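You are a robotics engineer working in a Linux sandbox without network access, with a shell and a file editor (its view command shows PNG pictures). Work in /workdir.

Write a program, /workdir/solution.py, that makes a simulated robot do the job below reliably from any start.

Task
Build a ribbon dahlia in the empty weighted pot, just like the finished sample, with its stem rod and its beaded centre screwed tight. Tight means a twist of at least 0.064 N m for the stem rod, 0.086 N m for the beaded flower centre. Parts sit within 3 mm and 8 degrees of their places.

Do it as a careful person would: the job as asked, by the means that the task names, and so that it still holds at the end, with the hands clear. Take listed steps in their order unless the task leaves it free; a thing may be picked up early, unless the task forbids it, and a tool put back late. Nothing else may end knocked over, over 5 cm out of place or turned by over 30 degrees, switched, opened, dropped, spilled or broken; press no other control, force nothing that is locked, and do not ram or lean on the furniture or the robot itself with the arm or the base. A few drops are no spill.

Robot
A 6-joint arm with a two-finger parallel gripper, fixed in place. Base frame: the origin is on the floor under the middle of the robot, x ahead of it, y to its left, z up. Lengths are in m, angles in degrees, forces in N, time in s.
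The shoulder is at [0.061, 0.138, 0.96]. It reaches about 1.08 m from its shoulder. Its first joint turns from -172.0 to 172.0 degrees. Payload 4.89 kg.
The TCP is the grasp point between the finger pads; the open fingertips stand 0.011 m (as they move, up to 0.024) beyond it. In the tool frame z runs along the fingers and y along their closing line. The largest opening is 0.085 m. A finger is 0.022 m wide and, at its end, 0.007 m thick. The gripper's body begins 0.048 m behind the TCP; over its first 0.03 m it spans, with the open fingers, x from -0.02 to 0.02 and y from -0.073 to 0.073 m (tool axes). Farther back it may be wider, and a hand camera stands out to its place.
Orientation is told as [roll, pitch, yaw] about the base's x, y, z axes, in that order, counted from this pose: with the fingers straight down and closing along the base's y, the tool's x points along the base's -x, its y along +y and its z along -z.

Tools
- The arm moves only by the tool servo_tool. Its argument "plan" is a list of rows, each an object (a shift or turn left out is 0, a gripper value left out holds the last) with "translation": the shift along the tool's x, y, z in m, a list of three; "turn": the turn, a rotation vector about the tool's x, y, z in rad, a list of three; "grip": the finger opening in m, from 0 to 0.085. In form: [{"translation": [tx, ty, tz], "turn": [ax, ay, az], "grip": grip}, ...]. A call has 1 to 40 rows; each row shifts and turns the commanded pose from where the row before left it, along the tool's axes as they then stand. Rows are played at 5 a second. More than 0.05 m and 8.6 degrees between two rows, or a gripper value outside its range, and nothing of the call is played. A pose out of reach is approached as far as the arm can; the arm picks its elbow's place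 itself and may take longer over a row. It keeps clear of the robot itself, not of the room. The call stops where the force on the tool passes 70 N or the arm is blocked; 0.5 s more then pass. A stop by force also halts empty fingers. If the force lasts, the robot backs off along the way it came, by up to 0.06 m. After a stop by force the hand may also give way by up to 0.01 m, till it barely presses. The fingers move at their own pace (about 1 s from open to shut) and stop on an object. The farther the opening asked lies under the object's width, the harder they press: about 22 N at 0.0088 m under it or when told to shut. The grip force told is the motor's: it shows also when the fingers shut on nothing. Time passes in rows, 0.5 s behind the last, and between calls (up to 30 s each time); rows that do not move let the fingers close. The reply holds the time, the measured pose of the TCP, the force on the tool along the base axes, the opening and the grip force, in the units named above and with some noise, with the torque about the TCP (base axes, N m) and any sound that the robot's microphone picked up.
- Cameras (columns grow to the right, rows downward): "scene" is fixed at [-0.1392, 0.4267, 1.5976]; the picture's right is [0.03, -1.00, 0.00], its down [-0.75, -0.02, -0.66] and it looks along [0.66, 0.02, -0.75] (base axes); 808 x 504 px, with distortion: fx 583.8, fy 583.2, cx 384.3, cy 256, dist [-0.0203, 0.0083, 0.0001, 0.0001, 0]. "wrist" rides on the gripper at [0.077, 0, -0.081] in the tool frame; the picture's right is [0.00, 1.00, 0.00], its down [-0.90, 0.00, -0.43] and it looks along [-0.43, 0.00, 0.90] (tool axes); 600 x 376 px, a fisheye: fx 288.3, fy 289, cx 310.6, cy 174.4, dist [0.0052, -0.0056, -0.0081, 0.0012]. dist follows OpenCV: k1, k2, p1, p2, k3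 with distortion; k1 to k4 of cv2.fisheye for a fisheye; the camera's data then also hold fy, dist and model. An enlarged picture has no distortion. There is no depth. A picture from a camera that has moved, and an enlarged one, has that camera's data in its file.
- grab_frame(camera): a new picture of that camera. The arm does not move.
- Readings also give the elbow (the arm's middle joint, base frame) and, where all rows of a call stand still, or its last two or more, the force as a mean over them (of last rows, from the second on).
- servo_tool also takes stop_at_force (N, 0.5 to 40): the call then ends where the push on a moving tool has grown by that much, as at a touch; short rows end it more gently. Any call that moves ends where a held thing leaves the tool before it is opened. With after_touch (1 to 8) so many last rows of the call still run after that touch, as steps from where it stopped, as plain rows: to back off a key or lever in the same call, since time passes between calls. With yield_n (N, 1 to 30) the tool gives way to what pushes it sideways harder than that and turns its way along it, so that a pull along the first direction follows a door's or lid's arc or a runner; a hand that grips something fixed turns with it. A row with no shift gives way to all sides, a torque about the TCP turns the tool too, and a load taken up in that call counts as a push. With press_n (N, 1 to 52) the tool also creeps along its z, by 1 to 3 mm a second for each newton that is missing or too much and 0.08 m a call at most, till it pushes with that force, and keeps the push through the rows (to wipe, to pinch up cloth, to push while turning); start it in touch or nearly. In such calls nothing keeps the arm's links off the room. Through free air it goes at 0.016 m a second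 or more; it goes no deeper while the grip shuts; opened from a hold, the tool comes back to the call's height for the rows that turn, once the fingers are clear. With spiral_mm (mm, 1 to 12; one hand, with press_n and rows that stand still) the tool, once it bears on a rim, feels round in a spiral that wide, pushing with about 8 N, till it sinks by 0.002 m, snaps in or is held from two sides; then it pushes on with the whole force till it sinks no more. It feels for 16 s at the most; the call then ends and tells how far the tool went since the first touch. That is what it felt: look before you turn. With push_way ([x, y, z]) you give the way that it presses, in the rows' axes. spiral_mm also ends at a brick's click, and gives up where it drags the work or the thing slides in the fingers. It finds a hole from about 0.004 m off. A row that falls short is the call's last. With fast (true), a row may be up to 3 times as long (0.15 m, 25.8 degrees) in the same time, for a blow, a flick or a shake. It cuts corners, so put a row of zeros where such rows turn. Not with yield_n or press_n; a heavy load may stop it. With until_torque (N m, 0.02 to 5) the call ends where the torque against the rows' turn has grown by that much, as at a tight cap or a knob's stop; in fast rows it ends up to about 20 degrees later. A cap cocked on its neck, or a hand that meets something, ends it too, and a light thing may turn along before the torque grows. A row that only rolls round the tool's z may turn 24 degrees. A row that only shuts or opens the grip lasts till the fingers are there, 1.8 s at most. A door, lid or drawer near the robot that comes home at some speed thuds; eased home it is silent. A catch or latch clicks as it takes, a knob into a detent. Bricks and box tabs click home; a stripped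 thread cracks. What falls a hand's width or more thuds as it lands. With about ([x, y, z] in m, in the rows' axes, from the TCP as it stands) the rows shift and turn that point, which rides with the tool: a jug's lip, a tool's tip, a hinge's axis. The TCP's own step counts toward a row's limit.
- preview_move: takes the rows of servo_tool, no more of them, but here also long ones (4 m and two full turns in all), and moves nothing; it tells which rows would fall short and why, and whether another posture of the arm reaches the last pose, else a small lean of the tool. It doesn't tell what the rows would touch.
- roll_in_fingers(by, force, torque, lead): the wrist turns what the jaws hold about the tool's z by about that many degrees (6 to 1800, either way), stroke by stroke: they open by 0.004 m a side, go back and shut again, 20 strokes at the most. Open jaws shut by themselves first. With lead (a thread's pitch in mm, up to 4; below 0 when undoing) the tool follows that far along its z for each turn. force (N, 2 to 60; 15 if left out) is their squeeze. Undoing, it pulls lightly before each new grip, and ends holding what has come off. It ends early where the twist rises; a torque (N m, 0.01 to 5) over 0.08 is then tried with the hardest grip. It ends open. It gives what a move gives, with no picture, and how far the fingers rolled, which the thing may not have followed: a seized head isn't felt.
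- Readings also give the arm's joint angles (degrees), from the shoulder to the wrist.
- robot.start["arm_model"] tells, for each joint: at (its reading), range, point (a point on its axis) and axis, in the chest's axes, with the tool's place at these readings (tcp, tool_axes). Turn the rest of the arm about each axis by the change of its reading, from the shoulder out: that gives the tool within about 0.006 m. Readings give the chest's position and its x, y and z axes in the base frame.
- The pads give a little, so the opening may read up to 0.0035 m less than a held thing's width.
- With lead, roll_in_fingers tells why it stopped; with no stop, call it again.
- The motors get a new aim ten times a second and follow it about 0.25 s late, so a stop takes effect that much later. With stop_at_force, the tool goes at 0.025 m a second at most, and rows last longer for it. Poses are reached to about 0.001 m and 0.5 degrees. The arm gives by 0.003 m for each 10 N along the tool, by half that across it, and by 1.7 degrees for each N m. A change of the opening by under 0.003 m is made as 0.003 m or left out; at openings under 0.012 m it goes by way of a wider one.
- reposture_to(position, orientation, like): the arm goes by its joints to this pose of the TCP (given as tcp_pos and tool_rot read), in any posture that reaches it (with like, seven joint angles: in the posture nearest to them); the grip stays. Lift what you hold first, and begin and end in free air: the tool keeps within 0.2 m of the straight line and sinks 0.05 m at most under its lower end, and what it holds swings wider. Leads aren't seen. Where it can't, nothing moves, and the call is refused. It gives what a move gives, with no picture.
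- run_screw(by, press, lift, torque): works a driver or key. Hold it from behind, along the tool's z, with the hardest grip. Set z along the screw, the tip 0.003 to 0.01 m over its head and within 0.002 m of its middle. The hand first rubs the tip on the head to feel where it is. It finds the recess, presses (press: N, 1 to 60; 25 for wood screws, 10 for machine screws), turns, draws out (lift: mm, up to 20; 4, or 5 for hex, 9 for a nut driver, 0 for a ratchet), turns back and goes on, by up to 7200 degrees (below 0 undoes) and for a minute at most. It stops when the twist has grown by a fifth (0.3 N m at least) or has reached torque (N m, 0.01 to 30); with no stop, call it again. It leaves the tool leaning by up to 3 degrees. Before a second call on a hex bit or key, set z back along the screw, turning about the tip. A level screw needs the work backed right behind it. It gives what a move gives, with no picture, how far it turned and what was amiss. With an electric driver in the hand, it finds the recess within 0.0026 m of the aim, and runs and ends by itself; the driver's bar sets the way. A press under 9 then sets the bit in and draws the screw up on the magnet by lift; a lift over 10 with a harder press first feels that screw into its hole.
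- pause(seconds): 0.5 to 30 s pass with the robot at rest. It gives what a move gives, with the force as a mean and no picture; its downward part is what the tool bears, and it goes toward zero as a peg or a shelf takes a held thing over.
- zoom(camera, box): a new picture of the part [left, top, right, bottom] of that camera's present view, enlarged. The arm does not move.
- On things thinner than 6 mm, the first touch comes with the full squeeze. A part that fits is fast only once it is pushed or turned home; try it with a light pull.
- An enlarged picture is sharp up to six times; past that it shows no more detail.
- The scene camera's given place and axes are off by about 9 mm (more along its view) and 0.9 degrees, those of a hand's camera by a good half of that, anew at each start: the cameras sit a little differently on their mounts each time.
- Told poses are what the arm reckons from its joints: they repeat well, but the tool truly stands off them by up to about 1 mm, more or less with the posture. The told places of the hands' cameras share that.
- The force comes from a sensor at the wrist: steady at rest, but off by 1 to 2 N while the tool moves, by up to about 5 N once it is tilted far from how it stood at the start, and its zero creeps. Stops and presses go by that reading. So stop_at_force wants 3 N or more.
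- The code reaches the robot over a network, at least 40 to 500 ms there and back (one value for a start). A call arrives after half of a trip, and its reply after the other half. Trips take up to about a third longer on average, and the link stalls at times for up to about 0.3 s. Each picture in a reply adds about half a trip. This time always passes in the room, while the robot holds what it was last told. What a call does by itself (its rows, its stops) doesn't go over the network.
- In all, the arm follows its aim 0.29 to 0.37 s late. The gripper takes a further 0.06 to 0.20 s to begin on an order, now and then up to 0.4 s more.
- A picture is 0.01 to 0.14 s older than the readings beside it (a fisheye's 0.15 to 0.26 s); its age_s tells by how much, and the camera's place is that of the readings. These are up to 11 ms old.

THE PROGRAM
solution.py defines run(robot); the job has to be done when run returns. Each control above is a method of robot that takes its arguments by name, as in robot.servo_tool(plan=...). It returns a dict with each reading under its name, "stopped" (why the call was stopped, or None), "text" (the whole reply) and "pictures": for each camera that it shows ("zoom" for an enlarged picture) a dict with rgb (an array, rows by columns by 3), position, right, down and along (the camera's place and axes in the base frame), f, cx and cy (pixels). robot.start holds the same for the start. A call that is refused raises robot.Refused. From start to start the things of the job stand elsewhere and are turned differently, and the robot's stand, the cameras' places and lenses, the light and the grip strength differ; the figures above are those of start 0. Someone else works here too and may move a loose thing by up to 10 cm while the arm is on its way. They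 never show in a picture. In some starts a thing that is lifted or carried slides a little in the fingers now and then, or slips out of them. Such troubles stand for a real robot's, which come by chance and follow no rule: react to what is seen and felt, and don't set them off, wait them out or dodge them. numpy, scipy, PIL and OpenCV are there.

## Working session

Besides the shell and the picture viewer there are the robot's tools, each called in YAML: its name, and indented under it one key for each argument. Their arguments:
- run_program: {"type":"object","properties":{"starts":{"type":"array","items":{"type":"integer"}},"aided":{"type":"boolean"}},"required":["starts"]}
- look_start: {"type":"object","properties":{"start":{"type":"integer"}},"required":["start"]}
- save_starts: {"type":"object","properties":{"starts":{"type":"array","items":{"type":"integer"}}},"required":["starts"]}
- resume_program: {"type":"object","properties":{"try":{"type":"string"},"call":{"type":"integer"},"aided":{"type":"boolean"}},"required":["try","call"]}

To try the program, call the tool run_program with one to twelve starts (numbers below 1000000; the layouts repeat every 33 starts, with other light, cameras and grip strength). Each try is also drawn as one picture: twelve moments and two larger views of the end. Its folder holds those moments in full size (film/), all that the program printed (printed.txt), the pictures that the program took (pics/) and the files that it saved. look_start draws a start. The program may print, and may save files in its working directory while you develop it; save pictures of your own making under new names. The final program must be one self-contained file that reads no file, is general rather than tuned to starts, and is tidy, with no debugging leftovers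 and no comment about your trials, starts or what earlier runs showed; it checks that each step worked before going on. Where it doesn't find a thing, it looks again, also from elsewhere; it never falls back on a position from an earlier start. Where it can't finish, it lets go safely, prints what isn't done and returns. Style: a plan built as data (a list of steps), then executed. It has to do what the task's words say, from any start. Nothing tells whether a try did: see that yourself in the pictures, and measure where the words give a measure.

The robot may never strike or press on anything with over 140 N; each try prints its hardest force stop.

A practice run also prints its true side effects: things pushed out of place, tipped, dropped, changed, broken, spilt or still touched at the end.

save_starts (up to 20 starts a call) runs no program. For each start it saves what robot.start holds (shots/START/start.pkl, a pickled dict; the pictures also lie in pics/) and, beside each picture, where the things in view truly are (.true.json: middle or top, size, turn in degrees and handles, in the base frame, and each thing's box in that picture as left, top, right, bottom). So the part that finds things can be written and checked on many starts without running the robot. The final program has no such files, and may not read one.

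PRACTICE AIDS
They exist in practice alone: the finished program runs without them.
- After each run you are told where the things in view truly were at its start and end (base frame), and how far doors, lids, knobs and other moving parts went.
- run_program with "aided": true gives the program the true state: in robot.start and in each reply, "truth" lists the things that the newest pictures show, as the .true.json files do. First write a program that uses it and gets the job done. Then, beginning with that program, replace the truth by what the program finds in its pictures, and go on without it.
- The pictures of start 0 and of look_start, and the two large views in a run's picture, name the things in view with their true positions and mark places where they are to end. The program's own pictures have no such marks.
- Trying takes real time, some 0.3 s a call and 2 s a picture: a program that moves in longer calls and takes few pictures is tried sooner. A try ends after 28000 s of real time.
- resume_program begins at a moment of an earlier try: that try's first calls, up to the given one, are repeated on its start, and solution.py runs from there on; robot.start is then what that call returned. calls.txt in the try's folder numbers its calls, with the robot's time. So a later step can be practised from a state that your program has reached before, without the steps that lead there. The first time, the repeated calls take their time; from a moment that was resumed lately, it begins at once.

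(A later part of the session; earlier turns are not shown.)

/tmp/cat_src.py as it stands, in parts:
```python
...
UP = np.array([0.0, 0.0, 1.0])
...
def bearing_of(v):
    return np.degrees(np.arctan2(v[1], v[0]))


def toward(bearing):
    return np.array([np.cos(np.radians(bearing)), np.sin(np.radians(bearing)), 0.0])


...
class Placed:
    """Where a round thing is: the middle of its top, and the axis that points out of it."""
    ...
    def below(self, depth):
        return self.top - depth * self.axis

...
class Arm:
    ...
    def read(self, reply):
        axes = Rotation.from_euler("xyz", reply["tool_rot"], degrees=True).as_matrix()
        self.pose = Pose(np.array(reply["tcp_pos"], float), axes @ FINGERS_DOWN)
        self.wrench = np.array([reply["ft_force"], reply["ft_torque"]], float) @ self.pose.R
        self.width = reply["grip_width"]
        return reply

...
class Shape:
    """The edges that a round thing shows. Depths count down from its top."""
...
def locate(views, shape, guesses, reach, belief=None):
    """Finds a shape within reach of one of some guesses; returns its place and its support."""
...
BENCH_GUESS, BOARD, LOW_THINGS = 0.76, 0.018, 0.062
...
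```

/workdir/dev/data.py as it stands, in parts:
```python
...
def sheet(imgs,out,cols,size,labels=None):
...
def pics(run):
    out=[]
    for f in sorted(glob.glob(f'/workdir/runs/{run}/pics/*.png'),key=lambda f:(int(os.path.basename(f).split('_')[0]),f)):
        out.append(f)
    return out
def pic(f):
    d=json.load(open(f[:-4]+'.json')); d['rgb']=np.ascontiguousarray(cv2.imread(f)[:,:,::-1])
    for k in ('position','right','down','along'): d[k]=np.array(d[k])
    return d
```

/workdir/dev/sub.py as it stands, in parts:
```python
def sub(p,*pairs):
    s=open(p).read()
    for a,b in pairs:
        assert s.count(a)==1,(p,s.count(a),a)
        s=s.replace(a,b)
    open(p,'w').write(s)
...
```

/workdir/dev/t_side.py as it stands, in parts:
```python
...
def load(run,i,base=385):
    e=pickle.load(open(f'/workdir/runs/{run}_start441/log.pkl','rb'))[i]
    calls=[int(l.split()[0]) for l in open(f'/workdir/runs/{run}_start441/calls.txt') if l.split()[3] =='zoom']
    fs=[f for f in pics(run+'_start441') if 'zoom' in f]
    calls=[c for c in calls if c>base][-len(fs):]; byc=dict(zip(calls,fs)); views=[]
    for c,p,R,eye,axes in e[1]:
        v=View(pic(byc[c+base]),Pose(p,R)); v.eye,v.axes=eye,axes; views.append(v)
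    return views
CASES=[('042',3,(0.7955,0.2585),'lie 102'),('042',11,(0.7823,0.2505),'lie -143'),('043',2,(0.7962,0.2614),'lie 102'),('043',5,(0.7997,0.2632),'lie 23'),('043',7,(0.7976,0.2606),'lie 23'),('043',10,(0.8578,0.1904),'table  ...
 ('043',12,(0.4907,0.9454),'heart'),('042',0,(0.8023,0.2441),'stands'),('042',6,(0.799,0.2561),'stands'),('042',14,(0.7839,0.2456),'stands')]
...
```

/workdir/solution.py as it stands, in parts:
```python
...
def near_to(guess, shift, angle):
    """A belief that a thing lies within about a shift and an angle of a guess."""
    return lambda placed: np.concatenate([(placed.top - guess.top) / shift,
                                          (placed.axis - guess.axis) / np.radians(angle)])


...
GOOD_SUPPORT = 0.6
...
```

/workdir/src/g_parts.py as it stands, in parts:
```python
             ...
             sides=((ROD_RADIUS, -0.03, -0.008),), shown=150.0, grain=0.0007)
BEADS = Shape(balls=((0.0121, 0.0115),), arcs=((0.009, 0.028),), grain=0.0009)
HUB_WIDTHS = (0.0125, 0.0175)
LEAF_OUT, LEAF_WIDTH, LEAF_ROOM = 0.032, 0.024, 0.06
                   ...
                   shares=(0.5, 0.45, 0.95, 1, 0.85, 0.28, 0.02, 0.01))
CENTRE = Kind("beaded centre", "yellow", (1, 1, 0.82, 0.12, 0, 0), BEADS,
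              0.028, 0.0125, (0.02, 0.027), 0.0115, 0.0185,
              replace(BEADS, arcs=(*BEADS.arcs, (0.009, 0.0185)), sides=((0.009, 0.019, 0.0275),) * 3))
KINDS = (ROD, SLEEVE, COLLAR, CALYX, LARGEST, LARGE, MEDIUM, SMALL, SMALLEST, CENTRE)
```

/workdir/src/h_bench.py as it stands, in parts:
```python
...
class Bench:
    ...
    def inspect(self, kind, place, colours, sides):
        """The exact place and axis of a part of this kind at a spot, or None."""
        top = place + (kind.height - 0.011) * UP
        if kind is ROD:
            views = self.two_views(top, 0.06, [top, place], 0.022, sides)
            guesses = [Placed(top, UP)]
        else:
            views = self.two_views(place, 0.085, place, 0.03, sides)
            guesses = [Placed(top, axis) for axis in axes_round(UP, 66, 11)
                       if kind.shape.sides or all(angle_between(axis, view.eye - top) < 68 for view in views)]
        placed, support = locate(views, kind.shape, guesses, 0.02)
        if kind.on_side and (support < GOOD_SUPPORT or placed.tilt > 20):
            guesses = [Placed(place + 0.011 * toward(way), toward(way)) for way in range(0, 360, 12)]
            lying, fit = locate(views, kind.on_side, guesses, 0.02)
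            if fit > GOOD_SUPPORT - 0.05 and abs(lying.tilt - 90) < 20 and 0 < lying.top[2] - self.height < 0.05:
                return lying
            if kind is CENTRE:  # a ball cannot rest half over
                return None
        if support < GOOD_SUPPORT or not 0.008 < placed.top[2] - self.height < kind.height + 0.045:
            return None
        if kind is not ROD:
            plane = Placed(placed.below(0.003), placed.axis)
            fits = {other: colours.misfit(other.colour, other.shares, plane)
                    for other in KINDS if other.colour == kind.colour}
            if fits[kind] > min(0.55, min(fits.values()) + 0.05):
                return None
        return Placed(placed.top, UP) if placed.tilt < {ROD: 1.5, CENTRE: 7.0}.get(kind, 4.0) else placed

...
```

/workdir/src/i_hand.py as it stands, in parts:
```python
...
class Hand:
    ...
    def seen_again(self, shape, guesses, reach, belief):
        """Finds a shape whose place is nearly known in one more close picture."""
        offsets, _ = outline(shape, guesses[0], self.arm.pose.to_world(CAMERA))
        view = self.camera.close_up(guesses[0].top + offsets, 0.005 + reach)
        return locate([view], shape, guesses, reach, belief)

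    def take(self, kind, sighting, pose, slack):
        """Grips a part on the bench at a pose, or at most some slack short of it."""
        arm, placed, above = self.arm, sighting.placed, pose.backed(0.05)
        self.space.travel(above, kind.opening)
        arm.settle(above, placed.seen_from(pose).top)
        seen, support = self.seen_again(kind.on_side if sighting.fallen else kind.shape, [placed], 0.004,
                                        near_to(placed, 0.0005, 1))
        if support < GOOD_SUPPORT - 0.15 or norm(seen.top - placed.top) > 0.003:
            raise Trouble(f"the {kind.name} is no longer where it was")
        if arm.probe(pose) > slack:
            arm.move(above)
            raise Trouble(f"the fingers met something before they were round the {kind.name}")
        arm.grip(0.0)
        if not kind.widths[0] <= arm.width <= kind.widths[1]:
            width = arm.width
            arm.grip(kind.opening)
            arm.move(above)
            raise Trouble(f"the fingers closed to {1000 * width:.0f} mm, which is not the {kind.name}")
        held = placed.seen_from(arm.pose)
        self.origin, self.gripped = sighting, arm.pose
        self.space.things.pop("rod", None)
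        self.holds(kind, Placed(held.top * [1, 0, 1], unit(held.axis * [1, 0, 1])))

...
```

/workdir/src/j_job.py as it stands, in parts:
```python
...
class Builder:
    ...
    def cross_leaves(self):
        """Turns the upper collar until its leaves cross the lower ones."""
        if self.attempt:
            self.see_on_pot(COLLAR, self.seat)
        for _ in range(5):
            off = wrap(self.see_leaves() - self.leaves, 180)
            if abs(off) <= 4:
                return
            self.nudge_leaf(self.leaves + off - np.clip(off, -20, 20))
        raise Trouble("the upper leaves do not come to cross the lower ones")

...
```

```bash
cd /workdir/dev && python - <<'EOF' 2>&1 | tail -14
import sys; sys.argv=['x']
src=open('t_side.py').read().split("if __name__")[0]; exec(src)
CASES+=[('044',5,(0.7974,0.2613),'lie 20')]
A=((0.009,0.028),(0.009,0.0185)); H=((0.009,0.019,0.0275),)
shape=Shape(arcs=A,sides=H+((0.0118,0.008,0.015),),grain=0.0005)
import time
for run,i,xy,name in CASES:
    views=load(run,i); place=np.array([*xy,0.7898]); t=time.time()
    pl,su=locate(views,shape,[Placed(place+0.011*toward(w)-d*UP,toward(w)) for w,d in product(range(0,360,12),(0,BOARD))],0.02)
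    print(name,'%.2f b%4.0f t%3.0f z%.0f'%(su,bearing_of(pl.axis),pl.tilt,1e3*pl.below(0.0115)[2]),round(time.time()-t,1))
EOF
```

```text
lie 102 0.67 b 108 t 80 z791 0.5
lie -143 0.78 b-143 t 89 z792 0.4
lie 102 0.72 b 110 t 76 z792 0.5
lie 23 0.70 b  21 t 91 z792 0.5
lie 23 0.71 b  21 t 89 z792 0.4
table -95 0.71 b-102 t 90 z775 0.5
heart 0.39 b-134 t 90 z775 0.5
stands 0.31 b 155 t 89 z791 0.5
stands 0.23 b-147 t 94 z791 0.5
stands 0.18 b  39 t 73 z766 0.5
lie 20 0.64 b  17 t 81 z791 0.5
```

```bash
cd /workdir && python - <<'EOF'
import sys; sys.path.insert(0,'dev')
from sub import *
sub('src/h_bench.py',
("            guesses = [Placed(place + 0.011 * toward(way), toward(way)) for way in range(0, 360, 12)]\n",
 "            guesses = [Placed(place + 0.011 * toward(way) - lower * UP, toward(way))\n                       for way, lower in product(range(0, 360, 12), (0.0, BOARD))]\n"),
("""for view in views)]
        placed, support""","""for view in views)]
            guesses.append(Placed(top - BOARD * UP, UP))
        placed, support"""))
sub('src/g_parts.py',
("BEADS = Shape(balls=((0.0121, 0.0115),), arcs=((0.009, 0.028),), grain=0.0009)\n",""),
("""(1, 1, 0.82, 0.12, 0, 0), BEADS,
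""","""(1, 1, 0.82, 0.12, 0, 0),
              Shape(balls=((0.0121, 0.0115),), arcs=((0.009, 0.028),), grain=0.0009),
"""),
("replace(BEADS, arcs=(*BEADS.arcs, (0.009, 0.0185)), sides=((0.009, 0.019, 0.0275),) * 3))",
 "Shape(arcs=((0.009, 0.028), (0.009, 0.0185)), sides=((0.009, 0.019, 0.0275), (0.0118, 0.008, 0.015)),\n                    grain=0.0005))"))
EOF
./build.sh spy; cat dev/res.py >> solution.py; sed -n '/^def _run(robot):$/,$p' runs/043_start441/solution.py | sed '1i\\' >> solution.py; grep -n "def _run" solution.py
```

```text
1898 solution.py
1943:def _run(robot):
```

resume_program:
  try: "031_start441"
  call: 385
  aided: true

```text
start 441: the program ran to its end; ended at 1111 s after 273 calls; force stops 0; side effects: none; picture: runs/045_start441/film.png
truly, at the start (base frame, m): weighted pot middle [0.594, 0.592, 0.786], turned -54.0 degrees; stem sleeve middle [0.651, 0.445, 0.789], turned -51.0 degrees; leaf collar middle [0.73, 0.329, 0.785], turned -51.0 degrees; stem sleeve middle [0.682, 0.406, 0.789], turned -51.0 degrees; leaf collar middle [0.805, 0.312, 0.785], turned -51.0 degrees; calyx middle [0.42, 0.625, 0.785], turned 157.0 degrees; largest petal ring middle [0.352, 0.876, 0.785], turned -133.0 degrees; large petal ring middle [0.51, 0.703, 0.787], turned 44.0 degrees; medium petal ring middle [0.741, 0.484, 0.789], turned -51.0 degrees; small petal ring middle [0.824, 0.398, 0.79], turned -51.0 degrees; smallest petal ring middle [0.369, 0.696, 0.789], turned -45.0 degrees; stem rod middle [0.897, 0.322, 0.862], turned -51.0 degrees; beaded flower centre middle [0.8, 0.244, 0.792], turned -51.0 degrees; stem parts board middle [0.772, 0.382, 0.769], turned -51.0 degrees
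truly, at the end (base frame, m): weighted pot middle [0.594, 0.595, 0.786], turned -61.0 degrees; leaf collar middle [0.593, 0.595, 0.855], turned -48.0 degrees; stem sleeve middle [0.594, 0.595, 0.837], turned -7.0 degrees; leaf collar middle [0.594, 0.595, 0.891], turned 20.0 degrees; calyx middle [0.42, 0.625, 0.785], turned 157.0 degrees; largest petal ring middle [0.352, 0.876, 0.785], turned -133.0 degrees; large petal ring middle [0.51, 0.703, 0.787], turned 44.0 degrees; medium petal ring middle [0.741, 0.484, 0.789], turned -51.0 degrees; small petal ring middle [0.823, 0.398, 0.79], turned -51.0 degrees; smallest petal ring middle [0.369, 0.696, 0.789], turned -45.0 degrees; stem rod middle [0.594, 0.595, 0.896], turned 107.0 degrees; beaded flower centre middle [0.849, 0.142, 0.774], turned -109.0 degrees
```

```bash
cd /workdir && cp dev/solution_032.py solution.py; grep -v -E "touch" runs/045_start441/log.txt | cut -c1-170 | head -60
```

```text
     0 inspect     c21 su 0.76 top [800.6, 244.1, 807.2] tilt 4.0 off [-0.2, -1.1, 0.4] | beaded flowe d[-0.6, -0.1] z[0.778, 0.806] tilt 0
   grasp beaded centre turned 0 lean -0
     2 take        c26 su 0.77 top [799.9, 244.6, 807.2] tilt 1.8 off [-0.6, 0.5, 0.0] | beaded flowe d[0.1, -0.6] z[0.778, 0.806] tilt 0
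   lifted width 0.0245 held [0.0, 0.0, 5.4] [0.0, 0.0, -1.0]
   toppled [([0.79, 0.26, 0.79], 90)]
     3 inspect     c43 su 0.61 top [790.7, 273.5, 795.0] tilt 69.3 off [1.2, 12.0, -11.8] | beaded flowe d[-0.7, -13.5] z[0.775, 0.806] tilt 90
     5 inspect     c43 su 0.79 top [789.8, 275.4, 792.4] tilt 87.3 off [-10.8, 13.8, 2.6] | beaded flowe d[0.2, -15.4] z[0.775, 0.806] tilt 90
     7 take        c48 su 0.76 top [789.9, 275.4, 792.7] tilt 87.0 off [0.1, 0.0, 0.2] | beaded flowe d[0.1, -15.4] z[0.775, 0.806] tilt 90
   lifted width 0.024 held [-13.3, 0.0, 13.2] [-1.0, 0.0, -0.05]
     8 inspect     c63 su 0.66 top [794.1, 265.9, 801.6] tilt 31.5 off [6.3, 1.6, -5.2] | beaded flowe d[-7.1, -3.9] z[0.776, 0.805] tilt 90
    10 inspect     c63 su 0.72 top [800.1, 268.7, 791.3] tilt 91.1 off [1.3, 4.3, 1.5] | beaded flowe d[-13.1, -6.7] z[0.776, 0.805] tilt 90
    12 take        c66 su 0.74 top [800.0, 267.9, 791.7] tilt 91.0 off [-0.1, -0.7, 0.4] | beaded flowe d[-13.0, -5.9] z[0.776, 0.805] tilt 90
   lifted width 0.024 held [-13.9, 0.0, 14.7] [-1.0, 0.0, 0.02]
   stood up beaded centre from bearing 11
    13 inspect     c81 su 0.72 top [776.7, 272.8, 789.7] tilt 91.2 off [-9.3, 7.6, -17.1] | beaded flowe d[10.3, -9.8] z[0.776, 0.805] tilt 90
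    15 inspect     c81 su 0.78 top [776.5, 273.2, 790.3] tilt 91.5 off [-20.6, 8.0, 0.5] | beaded flowe d[10.5, -10.2] z[0.776, 0.805] tilt 90
    17 take        c84 su 0.50 top [776.3, 273.5, 790.1] tilt 92.8 off [-0.2, 0.4, -0.3] | beaded flowe d[10.7, -10.5] z[0.776, 0.805] tilt 90
   lifted width 0.024 held [11.0, 0.0, 12.3] [0.88, 0.0, -0.48]
   stood up beaded centre from bearing 130
    18 inspect     c99 su 0.73 top [787.4, 267.0, 807.6] tilt 3.5 off [-2.1, 3.4, 0.8] | beaded flowe d[-0.4, -1.0] z[0.778, 0.806] tilt 0
   standing [787.4, 267.0, 807.6] 0.0
    20 inspect     c105 su 0.74 top [787.2, 266.8, 807.1] tilt 2.7 off [-2.7, 0.2, 0.3] | beaded flowe d[-0.2, -0.8] z[0.778, 0.806] tilt 0
   grasp beaded centre turned 0 lean -0
    22 take        c108 su 0.74 top [787.3, 266.9, 806.8] tilt 1.0 off [0.1, 0.1, -0.2] | beaded flowe d[-0.3, -0.9] z[0.778, 0.806] tilt 0
   lifted width 0.024 held [-0.2, 0.0, 6.3] [0.0, 0.0, -1.0]
   toppled [([0.849, 0.142, 0.774], 142)]
    23 inspect     c125 su 0.69 top [841.6, 152.2, 777.8] tilt 66.1 off [-1.1, 1.4, -29.0] | beaded flowe d[7.4, -10.2] z[0.754, 0.794] tilt 142
    25 inspect     c125 su 0.47 top [844.2, 155.3, 776.3] tilt 81.6 off [-9.5, 4.6, -13.5] | beaded flowe d[4.8, -13.3] z[0.754, 0.794] tilt 142
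    27 inspect     c137 su 0.83 top [499.0, 949.2, 781.9] tilt 38.6 off [7.8, 3.7, -24.9] | flower heart d[-62.0, 49.8] z[0.747, 0.786] tilt 87
    29 inspect     c137 su 0.37 top [489.4, 938.0, 773.4] tilt 92.6 off [-12.9, -7.5, -16.4] | flower heart d[-52.4, 61.0] z[0.747, 0.786] tilt 87
    31 inspect     c145 su 0.39 top [894.0, 481.2, 804.9] tilt 19.5 off [13.8, -1.0, -1.9] | sponge d[43.0, -11.2] zNone tilt None
    33 inspect     c145 su 0.36 top [894.7, 483.0, 781.0] tilt 83.3 off [3.5, 0.9, -8.8] | sponge d[42.3, -13.0] zNone tilt None
    35 inspect     c151 su 0.40 top [909.2, 494.7, 796.4] tilt 67.5 off [18.4, -8.4, -10.4] | sponge d[27.8, -24.7] zNone tilt None
    37 inspect     c151 su 0.25 top [898.4, 493.8, 796.5] tilt 90.3 off [-3.4, -9.3, 6.7] | sponge d[38.6, -23.8] zNone tilt None
    39 inspect     c174 su 0.77 top [497.7, 951.4, 782.8] tilt 35.6 off [7.1, 5.4, -24.0] | flower heart d[-60.7, 47.6] z[0.747, 0.786] tilt 87
    41 inspect     c174 su 0.33 top [493.2, 934.8, 774.8] tilt 90.3 off [-8.4, -11.3, -15.0] | flower heart d[-56.2, 64.2] z[0.747, 0.786] tilt 87
    43 inspect     c182 su 0.62 top [850.5, 131.5, 787.0] tilt 38.5 off [7.5, -15.6, -19.8] | beaded flowe d[-1.5, 10.5] z[0.754, 0.794] tilt 142
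    45 inspect     c182 su 0.46 top [846.3, 155.5, 774.4] tilt 84.2 off [-7.7, 8.4, -15.4] | beaded flowe d[2.7, -13.5] z[0.754, 0.794] tilt 142
    47 inspect     c190 su 0.41 top [886.3, 475.7, 795.9] tilt 56.4 off [5.7, -7.3, -10.9] | sponge d[50.7, -5.7] zNone tilt None
    49 inspect     c190 su 0.37 top [895.3, 482.2, 780.3] tilt 84.9 off [3.8, -0.9, -9.5] | sponge d[41.7, -12.2] zNone tilt None
    51 inspect     c196 su 0.40 top [909.6, 495.1, 797.8] tilt 61.8 off [17.0, -9.0, -9.0] | sponge d[27.4, -25.1] zNone tilt None
    53 inspect     c196 su 0.38 top [893.6, 491.9, 802.0] tilt 90.2 off [-10.0, -12.2, 12.2] | sponge d[43.4, -21.9] zNone tilt None
    55 inspect     c222 su 0.62 top [845.8, 150.4, 783.1] tilt 37.6 off [3.5, 3.6, -23.7] | beaded flowe d[3.2, -8.4] z[0.754, 0.794] tilt 142
    57 inspect     c222 su 0.45 top [846.4, 155.7, 774.9] tilt 84.3 off [-7.0, 8.8, -14.9] | beaded flowe d[2.6, -13.7] z[0.754, 0.794] tilt 142
    59 inspect     c230 su 0.76 top [497.1, 947.8, 779.1] tilt 53.8 off [6.5, 2.0, -27.7] | flower heart d[-60.1, 51.2] z[0.747, 0.786] tilt 87
    61 inspect     c230 su 0.40 top [494.1, 935.9, 773.4] tilt 86.1 off [-7.5, -10.0, -16.4] | flower heart d[-57.1, 63.1] z[0.747, 0.786] tilt 87
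    63 inspect     c238 su 0.41 top [891.0, 477.8, 813.7] tilt 6.4 off [11.2, -3.6, 6.9] | sponge d[46.0, -7.8] zNone tilt None
    65 inspect     c238 su 0.36 top [894.1, 482.7, 782.0] tilt 83.8 off [3.2, 1.3, -7.8] | sponge d[42.9, -12.7] zNone tilt None
    67 inspect     c244 su 0.42 top [907.3, 493.9, 797.7] tilt 68.4 off [13.9, -6.9, -9.1] | sponge d[29.7, -23.9] zNone tilt None
    69 inspect     c244 su 0.41 top [899.6, 495.1, 798.0] tilt 83.9 off [-4.8, -5.8, 8.2] | sponge d[37.4, -25.1] zNone tilt None
   EXC Trouble('no beaded centre is to be seen')
```

```bash
cd /workdir && python - <<'EOF'
import sys; sys.path.insert(0,'dev')
from sub import *
sub('src/i_hand.py',
('''        seen, support = self.seen_again(kind.on_side if sighting.fallen else kind.shape, [placed], 0.004,
                                        near_to(placed, 0.0005, 1))
        if support < GOOD_SUPPORT - 0.15 or''','''        shape, least = (kind.on_side, GOOD_SUPPORT / 2) if sighting.fallen else (kind.shape, GOOD_SUPPORT - 0.15)
        seen, support = self.seen_again(shape, [placed], 0.004, near_to(placed, 0.0005, 1))
        if support < least or'''))
sub('src/j_job.py',("            if abs(off) <= 4:","            if abs(off) <= 5:"))
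EOF
./build.sh; python -m pyflakes solution.py 2>&1 | head; awk 'length>120' solution.py | head; cp solution.py dev/solution_046.py; rm -rf dev/src_046; cp -r src dev/src_046
```

```text
1816 solution.py
python3.13: No module named pyflakes
```

run_program:
  starts: [495,496,497,498,499,500,501,502,503,504,505]

```text
start 495: the program ran to its end; ended at 1306 s after 702 calls; force stops 0; side effects: none; picture: runs/046_start495/film.png
truly, at the start (base frame, m): weighted pot middle [0.598, 0.478, 0.786], turned -46.0 degrees; stem sleeve middle [0.612, 0.31, 0.789], turned -38.0 degrees; leaf collar middle [0.715, 0.215, 0.785], turned -38.0 degrees; stem sleeve middle [0.651, 0.279, 0.789], turned -38.0 degrees; leaf collar middle [0.791, 0.215, 0.785], turned -38.0 degrees; calyx middle [0.42, 0.52, 0.785], turned -47.0 degrees; largest petal ring middle [0.282, 0.732, 0.785], turned -124.0 degrees; large petal ring middle [0.474, 0.6, 0.787], turned -47.0 degrees; medium petal ring middle [0.691, 0.368, 0.789], turned -38.0 degrees; small petal ring middle [0.79, 0.303, 0.79], turned -38.0 degrees; smallest petal ring middle [0.334, 0.548, 0.779], turned 51.0 degrees; stem rod middle [0.879, 0.245, 0.862], turned -38.0 degrees; beaded flower centre middle [0.801, 0.147, 0.792], turned -38.0 degrees; stem parts board middle [0.744, 0.276, 0.769], turned -38.0 degrees
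truly, at the end (base frame, m): weighted pot middle [0.598, 0.48, 0.786], turned -48.0 degrees; leaf collar middle [0.598, 0.48, 0.891], turned 56.0 degrees; leaf collar middle [0.598, 0.48, 0.855], turned -35.0 degrees; largest petal ring middle [0.598, 0.48, 0.92], turned -156.0 degrees; large petal ring middle [0.598, 0.48, 0.935], turned -62.0 degrees; medium petal ring middle [0.599, 0.479, 0.95], turned -25.0 degrees; small petal ring middle [0.598, 0.48, 0.965], turned -24.0 degrees; smallest petal ring middle [0.599, 0.48, 0.977], turned 21.0 degrees; stem rod middle [0.598, 0.48, 0.896], turned 122.0 degrees; beaded flower centre middle [0.598, 0.48, 0.993], turned 110.0 degrees
The dahlia is built.

start 496: the program ran to its end; ended at 1532 s after 899 calls; force stops 0; side effects: none; picture: runs/046_start496/film.png
truly, at the start (base frame, m): weighted pot middle [0.71, 0.586, 0.786], turned -41.0 degrees; stem sleeve middle [0.712, 0.412, 0.789], turned -45.0 degrees; leaf collar middle [0.804, 0.306, 0.785], turned -45.0 degrees; stem sleeve middle [0.748, 0.377, 0.789], turned -45.0 degrees; leaf collar middle [0.88, 0.298, 0.785], turned -45.0 degrees; calyx middle [0.47, 0.657, 0.785], turned 175.0 degrees; largest petal ring middle [0.449, 0.811, 0.785], turned -42.0 degrees; large petal ring middle [0.589, 0.731, 0.787], turned -112.0 degrees; medium petal ring middle [0.798, 0.461, 0.789], turned -45.0 degrees; small petal ring middle [0.889, 0.385, 0.79], turned -45.0 degrees; smallest petal ring middle [0.378, 0.697, 0.776], turned -167.0 degrees; stem rod middle [0.971, 0.318, 0.862], turned -45.0 degrees; beaded flower centre middle [0.883, 0.229, 0.792], turned -45.0 degrees
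truly, at the end (base frame, m): weighted pot middle [0.713, 0.587, 0.786], turned -46.0 degrees; leaf collar middle [0.713, 0.588, 0.855], turned 69.0 degrees; leaf collar middle [0.713, 0.588, 0.891], turned -26.0 degrees; largest petal ring middle [0.713, 0.587, 0.92], turned -132.0 degrees; large petal ring middle [0.713, 0.587, 0.935], turned 166.0 degrees; medium petal ring middle [0.712, 0.586, 0.95], turned -105.0 degrees; small petal ring middle [0.713, 0.587, 0.965], turned -104.0 degrees; smallest petal ring middle [0.714, 0.588, 0.977], turned 4.0 degrees; stem rod middle [0.713, 0.587, 0.896], turned 52.0 degrees; beaded flower centre middle [0.713, 0.587, 0.993], turned -53.0 degrees; stem parts board middle [0.84, 0.363, 0.769], turned -45.0 degrees
slide the stem sleeve on the rod: the stem sleeve is no longer where it was
The dahlia is built.

start 497: the program ran to its end; ended at 1533 s after 843 calls; force stops 0; side effects: none; picture: runs/046_start497/film.png
truly, at the start (base frame, m): weighted pot middle [0.592, 0.507, 0.786], turned -44.0 degrees; stem sleeve middle [0.594, 0.359, 0.789], turned -46.0 degrees; leaf collar middle [0.683, 0.25, 0.785], turned -46.0 degrees; stem sleeve middle [0.628, 0.322, 0.789], turned -46.0 degrees; leaf collar middle [0.759, 0.24, 0.785], turned -46.0 degrees; calyx middle [0.407, 0.481, 0.785], turned 133.0 degrees; largest petal ring middle [0.274, 0.765, 0.785], turned 25.0 degrees; large petal ring middle [0.499, 0.605, 0.787], turned -48.0 degrees; medium petal ring middle [0.681, 0.405, 0.789], turned -46.0 degrees; small petal ring middle [0.77, 0.327, 0.79], turned -46.0 degrees; smallest petal ring middle [0.429, 0.688, 0.789], turned 144.0 degrees; stem rod middle [0.85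, 0.258, 0.862], turned -46.0 degrees; beaded flower centre middle [0.76, 0.171, 0.792], turned -46.0 degrees; stem parts board middle [0.72, 0.306, 0.769], turned -46.0 degrees
truly, at the end (base frame, m): weighted pot middle [0.592, 0.505, 0.786], turned -48.0 degrees; stem sleeve middle [0.592, 0.505, 0.837], turned -57.0 degrees; leaf collar middle [0.592, 0.505, 0.855], turned -49.0 degrees; leaf collar middle [0.592, 0.505, 0.891], turned 41.0 degrees; largest petal ring middle [0.592, 0.505, 0.92], turned -26.0 degrees; large petal ring middle [0.592, 0.505, 0.935], turned -57.0 degrees; medium petal ring middle [0.593, 0.504, 0.95], turned -34.0 degrees; small petal ring middle [0.592, 0.505, 0.965], turned -52.0 degrees; smallest petal ring middle [0.592, 0.506, 0.977], turned 100.0 degrees; stem rod middle [0.592, 0.505, 0.896], turned 114.0 degrees; beaded flower centre middle [0.592, 0.505, 0.993], turned 86.0 degrees; stem parts board middle [0.72, 0.306, 0.769], turned -46.0 degrees; petal board middle [0.361, 0.643, 0.769], turned -49.0 degrees
The dahlia is built.

start 498: the program ran to its end; ended at 1575 s after 775 calls; force stops 0; side effects: none; picture: runs/046_start498/film.png
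truly, at the start (base frame, m): weighted pot middle [0.632, 0.552, 0.786], turned -58.0 degrees; stem sleeve middle [0.642, 0.398, 0.789], turned -50.0 degrees; leaf collar middle [0.724, 0.284, 0.785], turned -50.0 degrees; stem sleeve middle [0.675, 0.36, 0.789], turned -50.0 degrees; leaf collar middle [0.8, 0.269, 0.785], turned -50.0 degrees; calyx middle [0.406, 0.562, 0.785], turned 129.0 degrees; largest petal ring middle [0.31, 0.798, 0.785], turned -14.0 degrees; large petal ring middle [0.513, 0.669, 0.787], turned -25.0 degrees; medium petal ring middle [0.732, 0.439, 0.789], turned -50.0 degrees; small petal ring middle [0.816, 0.355, 0.79], turned -50.0 degrees; smallest petal ring middle [0.363, 0.653, 0.789], turned -47.0 degrees; stem rod middle [0.892, 0.282, 0.862], turned -50.0 degrees; beaded flower centre middle [0.796, 0.201, 0.792], turned -50.0 degrees; stem parts board middle [0.765, 0.338, 0.769], turned -50.0 degrees
truly, at the end (base frame, m): weighted pot middle [0.64, 0.562, 0.786], turned -80.0 degrees; stem sleeve middle [0.639, 0.562, 0.837], turned -95.0 degrees; leaf collar middle [0.639, 0.562, 0.891], turned 13.0 degrees; leaf collar middle [0.639, 0.562, 0.855], turned -79.0 degrees; largest petal ring middle [0.64, 0.562, 0.92], turned -59.0 degrees; large petal ring middle [0.639, 0.562, 0.935], turned -62.0 degrees; medium petal ring middle [0.64, 0.561, 0.95], turned -66.0 degrees; small petal ring middle [0.64, 0.562, 0.965], turned -61.0 degrees; smallest petal ring middle [0.639, 0.561, 0.977], turned -98.0 degrees; stem rod middle [0.64, 0.562, 0.896], turned 91.0 degrees; beaded flower centre middle [0.64, 0.562, 0.993], turned 66.0 degrees; stem parts board middle [0.765, 0.338, 0.769], turned -50.0 degrees; petal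 board middle [0.401, 0.697, 0.769], turned -47.0 degrees
slide the stem sleeve on the rod: the stem sleeve is no longer where it was
The dahlia is built.

start 499: the program ran to its end; ended at 1570 s after 818 calls; force stops 0; side effects: none; picture: runs/046_start499/film.png
truly, at the start (base frame, m): weighted pot middle [0.596, 0.662, 0.786], turned -56.0 degrees; stem sleeve middle [0.587, 0.491, 0.789], turned -44.0 degrees; leaf collar middle [0.679, 0.385, 0.785], turned -44.0 degrees; stem sleeve middle [0.623, 0.456, 0.789], turned -44.0 degrees; leaf collar middle [0.755, 0.377, 0.785], turned -44.0 degrees; calyx middle [0.347, 0.694, 0.785], turned -42.0 degrees; largest petal ring middle [0.281, 0.91, 0.785], turned 118.0 degrees; large petal ring middle [0.443, 0.773, 0.787], turned -45.0 degrees; medium petal ring middle [0.672, 0.54, 0.789], turned -44.0 degrees; small petal ring middle [0.764, 0.464, 0.79], turned -44.0 degrees; smallest petal ring middle [0.323, 0.769, 0.789], turned -45.0 degrees; stem rod middle [0.846, 0.398, 0.862], turned -44.0 degrees; beaded flower centre middle [0.758, 0.309, 0.792], turned -44.0 degrees
truly, at the end (base frame, m): weighted pot middle [0.596, 0.667, 0.786], turned -64.0 degrees; stem sleeve middle [0.596, 0.667, 0.837], turned -55.0 degrees; leaf collar middle [0.596, 0.667, 0.855], turned 125.0 degrees; leaf collar middle [0.596, 0.668, 0.891], turned 34.0 degrees; largest petal ring middle [0.596, 0.668, 0.92], turned 77.0 degrees; large petal ring middle [0.596, 0.668, 0.935], turned 175.0 degrees; medium petal ring middle [0.594, 0.667, 0.95], turned -154.0 degrees; small petal ring middle [0.596, 0.667, 0.965], turned -131.0 degrees; smallest petal ring middle [0.595, 0.667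, 0.977], turned -178.0 degrees; stem rod middle [0.596, 0.667, 0.896], turned 92.0 degrees; beaded flower centre middle [0.596, 0.667, 0.993], turned 26.0 degrees; stem parts board middle [0.715, 0.443, 0.769], turned -44.0 degrees
The dahlia is built.

start 500: the simulator could not run this start; take another

start 501: the program ran to its end; ended at 1713 s after 792 calls; force stops 0; side effects: none; picture: runs/046_start501/film.png
truly, at the start (base frame, m): weighted pot middle [0.618, 0.607, 0.786], turned -58.0 degrees; stem sleeve middle [0.646, 0.468, 0.789], turned -49.0 degrees; leaf collar middle [0.729, 0.355, 0.785], turned -49.0 degrees; stem sleeve middle [0.679, 0.43, 0.789], turned -49.0 degrees; leaf collar middle [0.805, 0.341, 0.785], turned -49.0 degrees; calyx middle [0.373, 0.661, 0.785], turned 138.0 degrees; largest petal ring middle [0.298, 0.881, 0.785], turned -130.0 degrees; large petal ring middle [0.474, 0.732, 0.787], turned -38.0 degrees; medium petal ring middle [0.735, 0.51, 0.789], turned -49.0 degrees; small petal ring middle [0.82, 0.427, 0.79], turned -49.0 degrees; smallest petal ring middle [0.331, 0.735, 0.789], turned 30.0 degrees; stem rod middle [0.897, 0.354, 0.862], turned -49.0 degrees; beaded flower centre middle [0.802, 0.272, 0.792], turned -49.0 degrees
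truly, at the end (base frame, m): weighted pot middle [0.61, 0.609, 0.786], turned -106.0 degrees; leaf collar middle [0.61, 0.609, 0.891], turned -55.0 degrees; leaf collar middle [0.61, 0.609, 0.855], turned -141.0 degrees; largest petal ring middle [0.61, 0.609, 0.92], turned 116.0 degrees; large petal ring middle [0.61, 0.609, 0.935], turned -139.0 degrees; medium petal ring middle [0.609, 0.608, 0.95], turned -127.0 degrees; small petal ring middle [0.61, 0.609, 0.965], turned -118.0 degrees; smallest petal ring middle [0.61, 0.608, 0.977], turned -84.0 degrees; beaded flower centre middle [0.61, 0.609, 0.993], turned -8.0 degrees; stem parts board middle [0.77, 0.41, 0.769], turned -49.0 degrees
slide the leaf collar on the rod: the leaf collar is no longer where it was
The dahlia is built.

start 502: the program ran to its end; ended at 1569 s after 928 calls; force stops 0; side effects: none; picture: runs/046_start502/film.png
truly, at the start (base frame, m): weighted pot middle [0.618, 0.687, 0.786], turned -46.0 degrees; stem sleeve middle [0.646, 0.514, 0.789], turned -46.0 degrees; leaf collar middle [0.735, 0.405, 0.785], turned -46.0 degrees; stem sleeve middle [0.681, 0.478, 0.789], turned -46.0 degrees; leaf collar middle [0.811, 0.395, 0.785], turned -46.0 degrees; calyx middle [0.34, 0.755, 0.785], turned 90.0 degrees; largest petal ring middle [0.327, 0.933, 0.785], turned -130.0 degrees; large petal ring middle [0.47, 0.797, 0.787], turned -42.0 degrees; medium petal ring middle [0.733, 0.561, 0.789], turned -46.0 degrees; small petal ring middle [0.822, 0.482, 0.79], turned -46.0 degrees; smallest petal ring middle [0.241, 0.815, 0.777], turned 178.0 degrees; stem rod middle [0.902, 0.413, 0.862], turned -46.0 degrees; beaded flower centre middle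 [0.812, 0.327, 0.792], turned -46.0 degrees
truly, at the end (base frame, m): weighted pot middle [0.623, 0.691, 0.786], turned -54.0 degrees; leaf collar middle [0.623, 0.691, 0.855], turned 119.0 degrees; stem sleeve middle [0.623, 0.691, 0.837], turned -43.0 degrees; leaf collar middle [0.623, 0.691, 0.891], turned -155.0 degrees; largest petal ring middle [0.623, 0.691, 0.92], turned -177.0 degrees; large petal ring middle [0.623, 0.691, 0.935], turned -73.0 degrees; medium petal ring middle [0.624, 0.689, 0.95], turned -59.0 degrees; small petal ring middle [0.623, 0.691, 0.965], turned -50.0 degrees; smallest petal ring middle [0.624, 0.692, 0.977], turned 58.0 degrees; stem rod middle [0.623, 0.691, 0.896], turned 37.0 degrees; beaded flower centre middle [0.623, 0.691, 0.993], turned -8.0 degrees; stem parts board middle [0.772, 0.462, 0.769], turned -46.0 degrees
The dahlia is built.

start 503: the simulator could not run this start; take another

start 504: the program ran to its end; ended at 1681 s after 948 calls; force stops 0; side effects: none; picture: runs/046_start504/film.png
truly, at the start (base frame, m): weighted pot middle [0.666, 0.648, 0.786], turned -47.0 degrees; stem sleeve middle [0.676, 0.501, 0.789], turned -47.0 degrees; leaf collar middle [0.764, 0.391, 0.785], turned -47.0 degrees; stem sleeve middle [0.711, 0.465, 0.789], turned -47.0 degrees; leaf collar middle [0.84, 0.38, 0.785], turned -47.0 degrees; calyx middle [0.484, 0.671, 0.785], turned -115.0 degrees; largest petal ring middle [0.31, 0.874, 0.785], turned -134.0 degrees; large petal ring middle [0.493, 0.834, 0.787], turned 29.0 degrees; medium petal ring middle [0.764, 0.547, 0.789], turned -47.0 degrees; small petal ring middle [0.852, 0.467, 0.79], turned -47.0 degrees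; smallest petal ring middle [0.432, 0.734, 0.789], turned 61.0 degrees; stem rod middle [0.931, 0.397, 0.862], turned -47.0 degrees; beaded flower centre middle [0.84, 0.312, 0.792], turned -47.0 degrees; petal board middle [0.403, 0.81, 0.769], turned -39.0 degrees
truly, at the end (base frame, m): weighted pot middle [0.662, 0.654, 0.786], turned -70.0 degrees; leaf collar middle [0.662, 0.654, 0.855], turned 158.0 degrees; stem sleeve middle [0.662, 0.654, 0.837], turned -42.0 degrees; leaf collar middle [0.662, 0.654, 0.891], turned 69.0 degrees; largest petal ring middle [0.662, 0.654, 0.92], turned 129.0 degrees; large petal ring middle [0.662, 0.654, 0.935], turned -9.0 degrees; medium petal ring middle [0.662, 0.653, 0.95], turned -80.0 degrees; small petal ring middle [0.662, 0.654, 0.965], turned -53.0 degrees; smallest petal ring middle [0.661, 0.653, 0.977], turned -114.0 degrees; stem rod middle [0.662, 0.654, 0.896], turned 31.0 degrees; beaded flower centre middle [0.662, 0.654, 0.993], turned -10.0 degrees; stem parts board middle [0.802, 0.447, 0.769], turned -47.0 degrees
slide the largest petal ring on the rod: the largest petal ring is no longer where it was
The dahlia is built.

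start 505: the program ran to its end; ended at 1432 s after 845 calls; force stops 0; side effects: none; picture: runs/046_start505/film.png
truly, at the start (base frame, m): weighted pot middle [0.676, 0.524, 0.786], turned -34.0 degrees; stem sleeve middle [0.698, 0.371, 0.789], turned -47.0 degrees; leaf collar middle [0.785, 0.261, 0.785], turned -47.0 degrees; stem sleeve middle [0.732, 0.335, 0.789], turned -47.0 degrees; leaf collar middle [0.862, 0.25, 0.785], turned -47.0 degrees; calyx middle [0.444, 0.615, 0.785], turned 45.0 degrees; largest petal ring middle [0.394, 0.778, 0.785], turned -40.0 degrees; large petal ring middle [0.545, 0.711, 0.787], turned 61.0 degrees; medium petal ring middle [0.785, 0.417, 0.789], turned -47.0 degrees; small petal ring middle [0.874, 0.337, 0.79], turned -47.0 degrees; smallest petal ring middle [0.347, 0.67, 0.789], turned 94.0 degrees; stem rod middle [0.953, 0.267, 0.862], turned -47.0 degrees; beaded flower centre middle [0.861, 0.182, 0.792], turned -47.0 degrees; petal board middle [0.443, 0.708, 0.769], turned -40.0 degrees
truly, at the end (base frame, m): weighted pot middle [0.673, 0.525, 0.786], turned -41.0 degrees; stem sleeve middle [0.673, 0.525, 0.837], turned -38.0 degrees; leaf collar middle [0.673, 0.525, 0.855], turned -64.0 degrees; leaf collar middle [0.673, 0.525, 0.891], turned 25.0 degrees; largest petal ring middle [0.673, 0.525, 0.92], turned -69.0 degrees; large petal ring middle [0.672, 0.525, 0.935], turned 41.0 degrees; medium petal ring middle [0.673, 0.524, 0.95], turned -42.0 degrees; small petal ring middle [0.673, 0.525, 0.965], turned -45.0 degrees; smallest petal ring middle [0.673, 0.526, 0.977], turned 66.0 degrees; stem rod middle [0.673, 0.525, 0.896], turned 108.0 degrees; beaded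 flower centre middle [0.673, 0.525, 0.993], turned 89.0 degrees
slide the calyx on the rod: the fingers closed to 0 mm, which is not the calyx
The dahlia is built.
```

```bash
cd /workdir; ls -d runs/046*; ls runs/046_start500 runs/046_start503 2>&1 | head -20; df -h /workdir | tail -1; du -sh runs; free -g | head -2; awk '{print $4}' runs/046_start501/calls.txt | uniq -c | awk '{n+=$1; if($1>12) print n-$1+1, n, $2}' | tr '\n' ';'
```

```text
runs/046_start495
runs/046_start496
runs/046_start497
runs/046_start498
runs/046_start499
runs/046_start500
runs/046_start501
runs/046_start502
runs/046_start503
runs/046_start504
runs/046_start505
runs/046_start500:
pics
printed.txt
solution.py

runs/046_start503:
pics
printed.txt
solution.py
/dev/vda        252G  6.4G   75G   8% /
4.5G	runs
               total        used        free      shared  buff/cache   available
Mem:               3           0           3           0           0           3
51 70 servo_tool;74 144 servo_tool;148 166 servo_tool;183 209 servo_tool;240 259 servo_tool;283 306 servo_tool;363 383 servo_tool;410 422 servo_tool;444 465 servo_tool;488 505 servo_tool;525 540 servo_tool;561 580 servo_tool;633 656 servo_tool;660 727 servo_tool;731 788 servo_tool;
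```

View /workdir/runs/046_start501/film.png

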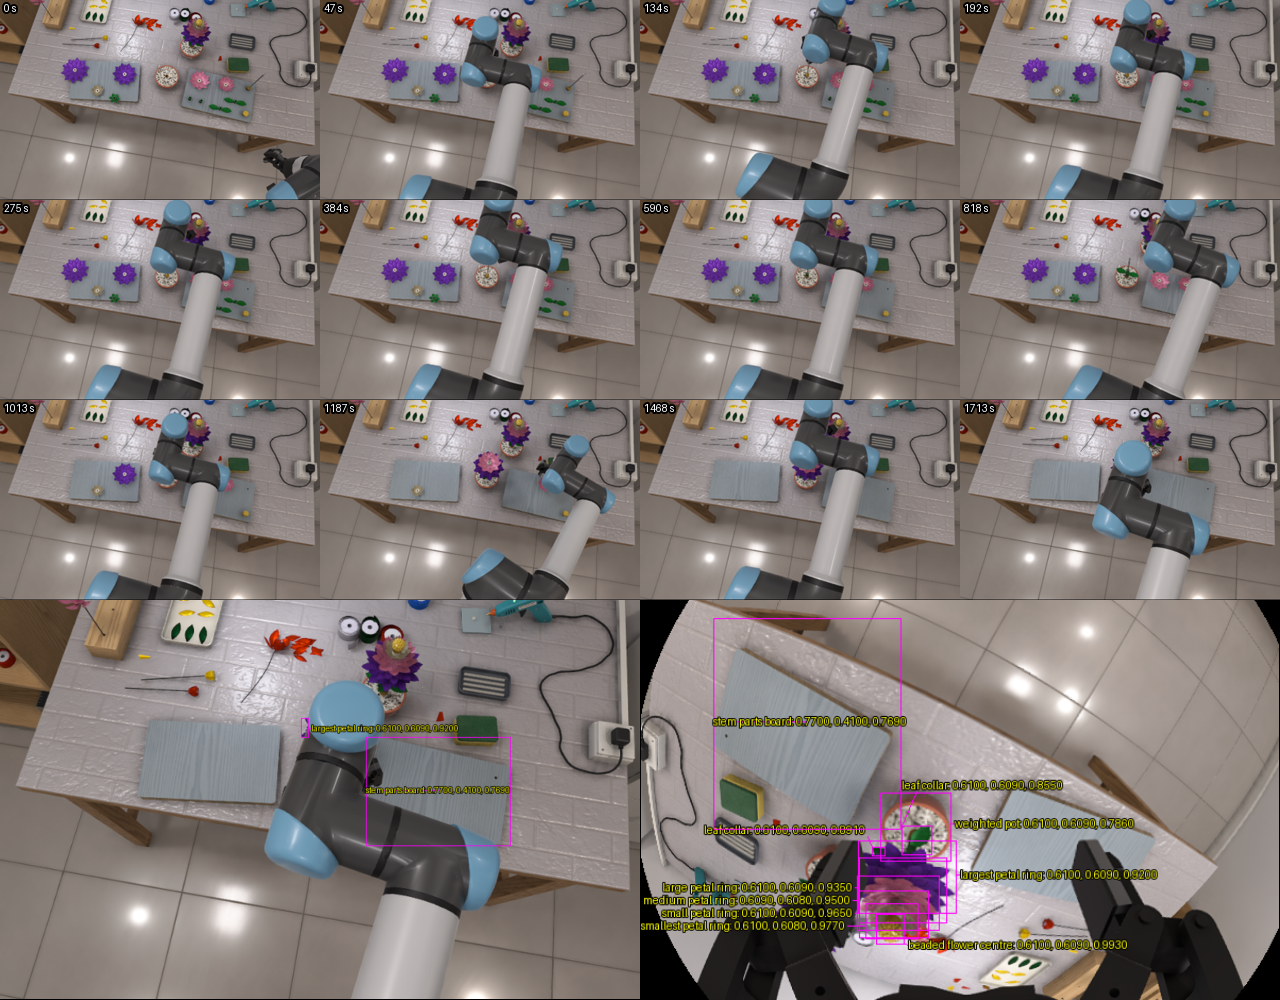

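```bash
cd /workdir && for r in 500 503; do echo "== $r"; cat runs/046_start$r/printed.txt; ls runs/046_start$r/pics | wc -l; ls -lt --time-style=full-iso runs/046_start$r/pics | sed -n '2,4p;$p'; done; for r in 495 499 501 502 505; do ls -lt --time-style=full-iso runs/046_start$r/pics | sed -n '2p;$p'; done; nproc
```

```text
== 500
find the empty pot: the views of the pot's insert do not agree
74
-rw-r--r-- 1 agent agent    274 1970-01-01 00:00:00.000000000 +0000 000_scene.json
-rw-r--r-- 1 agent agent 561993 1970-01-01 00:00:00.000000000 +0000 000_scene.png
-rw-r--r-- 1 agent agent    267 1970-01-01 00:00:00.000000000 +0000 000_wrist.json
-rw-r--r-- 1 agent agent 544674 1970-01-01 00:00:00.000000000 +0000 074_zoom.png
== 503
find the empty pot: the views of the pot's insert do not agree
74
-rw-r--r-- 1 agent agent    274 1970-01-01 00:00:00.000000000 +0000 000_scene.json
-rw-r--r-- 1 agent agent 716744 1970-01-01 00:00:00.000000000 +0000 000_scene.png
-rw-r--r-- 1 agent agent    272 1970-01-01 00:00:00.000000000 +0000 000_wrist.json
-rw-r--r-- 1 agent agent 414436 1970-01-01 00:00:00.000000000 +0000 074_zoom.png
-rw-r--r-- 1 agent agent    273 1970-01-01 00:00:00.000000000 +0000 000_scene.json
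-rw-r--r-- 1 agent agent 534006 1970-01-01 00:00:00.000000000 +0000 755_zoom.png
-rw-r--r-- 1 agent agent    275 1970-01-01 00:00:00.000000000 +0000 000_scene.json
-rw-r--r-- 1 agent agent 561464 1970-01-01 00:00:00.000000000 +0000 877_zoom.png
-rw-r--r-- 1 agent agent    275 1970-01-01 00:00:00.000000000 +0000 000_scene.json
-rw-r--r-- 1 agent agent 515202 1970-01-01 00:00:00.000000000 +0000 850_zoom.png
-rw-r--r-- 1 agent agent    276 1970-01-01 00:00:00.000000000 +0000 000_scene.json
-rw-r--r-- 1 agent agent 480244 1970-01-01 00:00:00.000000000 +0000 987_zoom.png
-rw-r--r-- 1 agent agent    274 1970-01-01 00:00:00.000000000 +0000 000_scene.json
-rw-r--r-- 1 agent agent 409738 1970-01-01 00:00:00.000000000 +0000 901_zoom.png
2
```

```bash
cd /workdir && ls runs/046_start500/pics/*.png | xargs -n1 basename | tr '\n' ' '; echo; ls runs/046_start503/pics/*.png | xargs -n1 basename | tr '\n' ' '; cd dev; python - <<'EOF'
from data import *
ims=[];lab=[]
for r in ('046_start500','046_start503'):
    fs=pics(r)[10:]
    for f in fs[:27]:
        p=pic(f); im=p['rgb']
        if im.shape[0]!=im.shape[1]: im=cv2.resize(im,(300,300))
        ims.append(im); lab.append(os.path.basename(f)[:-4])
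    print(r,[np.round(pic(f)['position'],3).tolist() for f in fs[-4:]])
sheet(ims,'../view/a.png',9,140,lab)
EOF
```

```text
000_scene.png 000_wrist.png 001_wrist.png 003_wrist.png 004_zoom.png 007_wrist.png 008_zoom.png 010_wrist.png 011_zoom.png 014_wrist.png 015_zoom.png 018_wrist.png 020_zoom.png 023_zoom.png 025_zoom.png 028_zoom.png 030_zoom.png 034_wrist.png 035_zoom.png 037_wrist.png 038_zoom.png 041_wrist.png 042_zoom.png 044_wrist.png 045_zoom.png 048_wrist.png 049_zoom.png 052_wrist.png 054_zoom.png 057_zoom.png 059_zoom.png 062_zoom.png 064_zoom.png 067_zoom.png 069_zoom.png 072_zoom.png 074_zoom.png 
000_scene.png 000_wrist.png 001_wrist.png 003_wrist.png 004_zoom.png 007_wrist.png 008_zoom.png 010_wrist.png 011_zoom.png 014_wrist.png 015_zoom.png 018_wrist.png 020_zoom.png 022_zoom.png 025_zoom.png 027_zoom.png 030_zoom.png 034_wrist.png 035_zoom.png 037_wrist.png 038_zoom.png 041_wrist.png 042_zoom.png 044_wrist.png 045_zoom.png 048_wrist.png 049_zoom.png 052_wrist.png 054_zoom.png 056_zoom.png 059_zoom.png 062_zoom.png 064_zoom.png 067_zoom.png 069_zoom.png 072_zoom.png 074_zoom.png 046_start500 [[0.634, 0.632, 1.008], [0.73, 0.675, 0.957], [0.56, 0.688, 0.939], [0.58, 0.639, 0.929]]
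046_start503 [[0.6, 0.617, 1.025], [0.681, 0.646, 0.957], [0.513, 0.67, 0.958], [0.521, 0.599, 0.929]]
```

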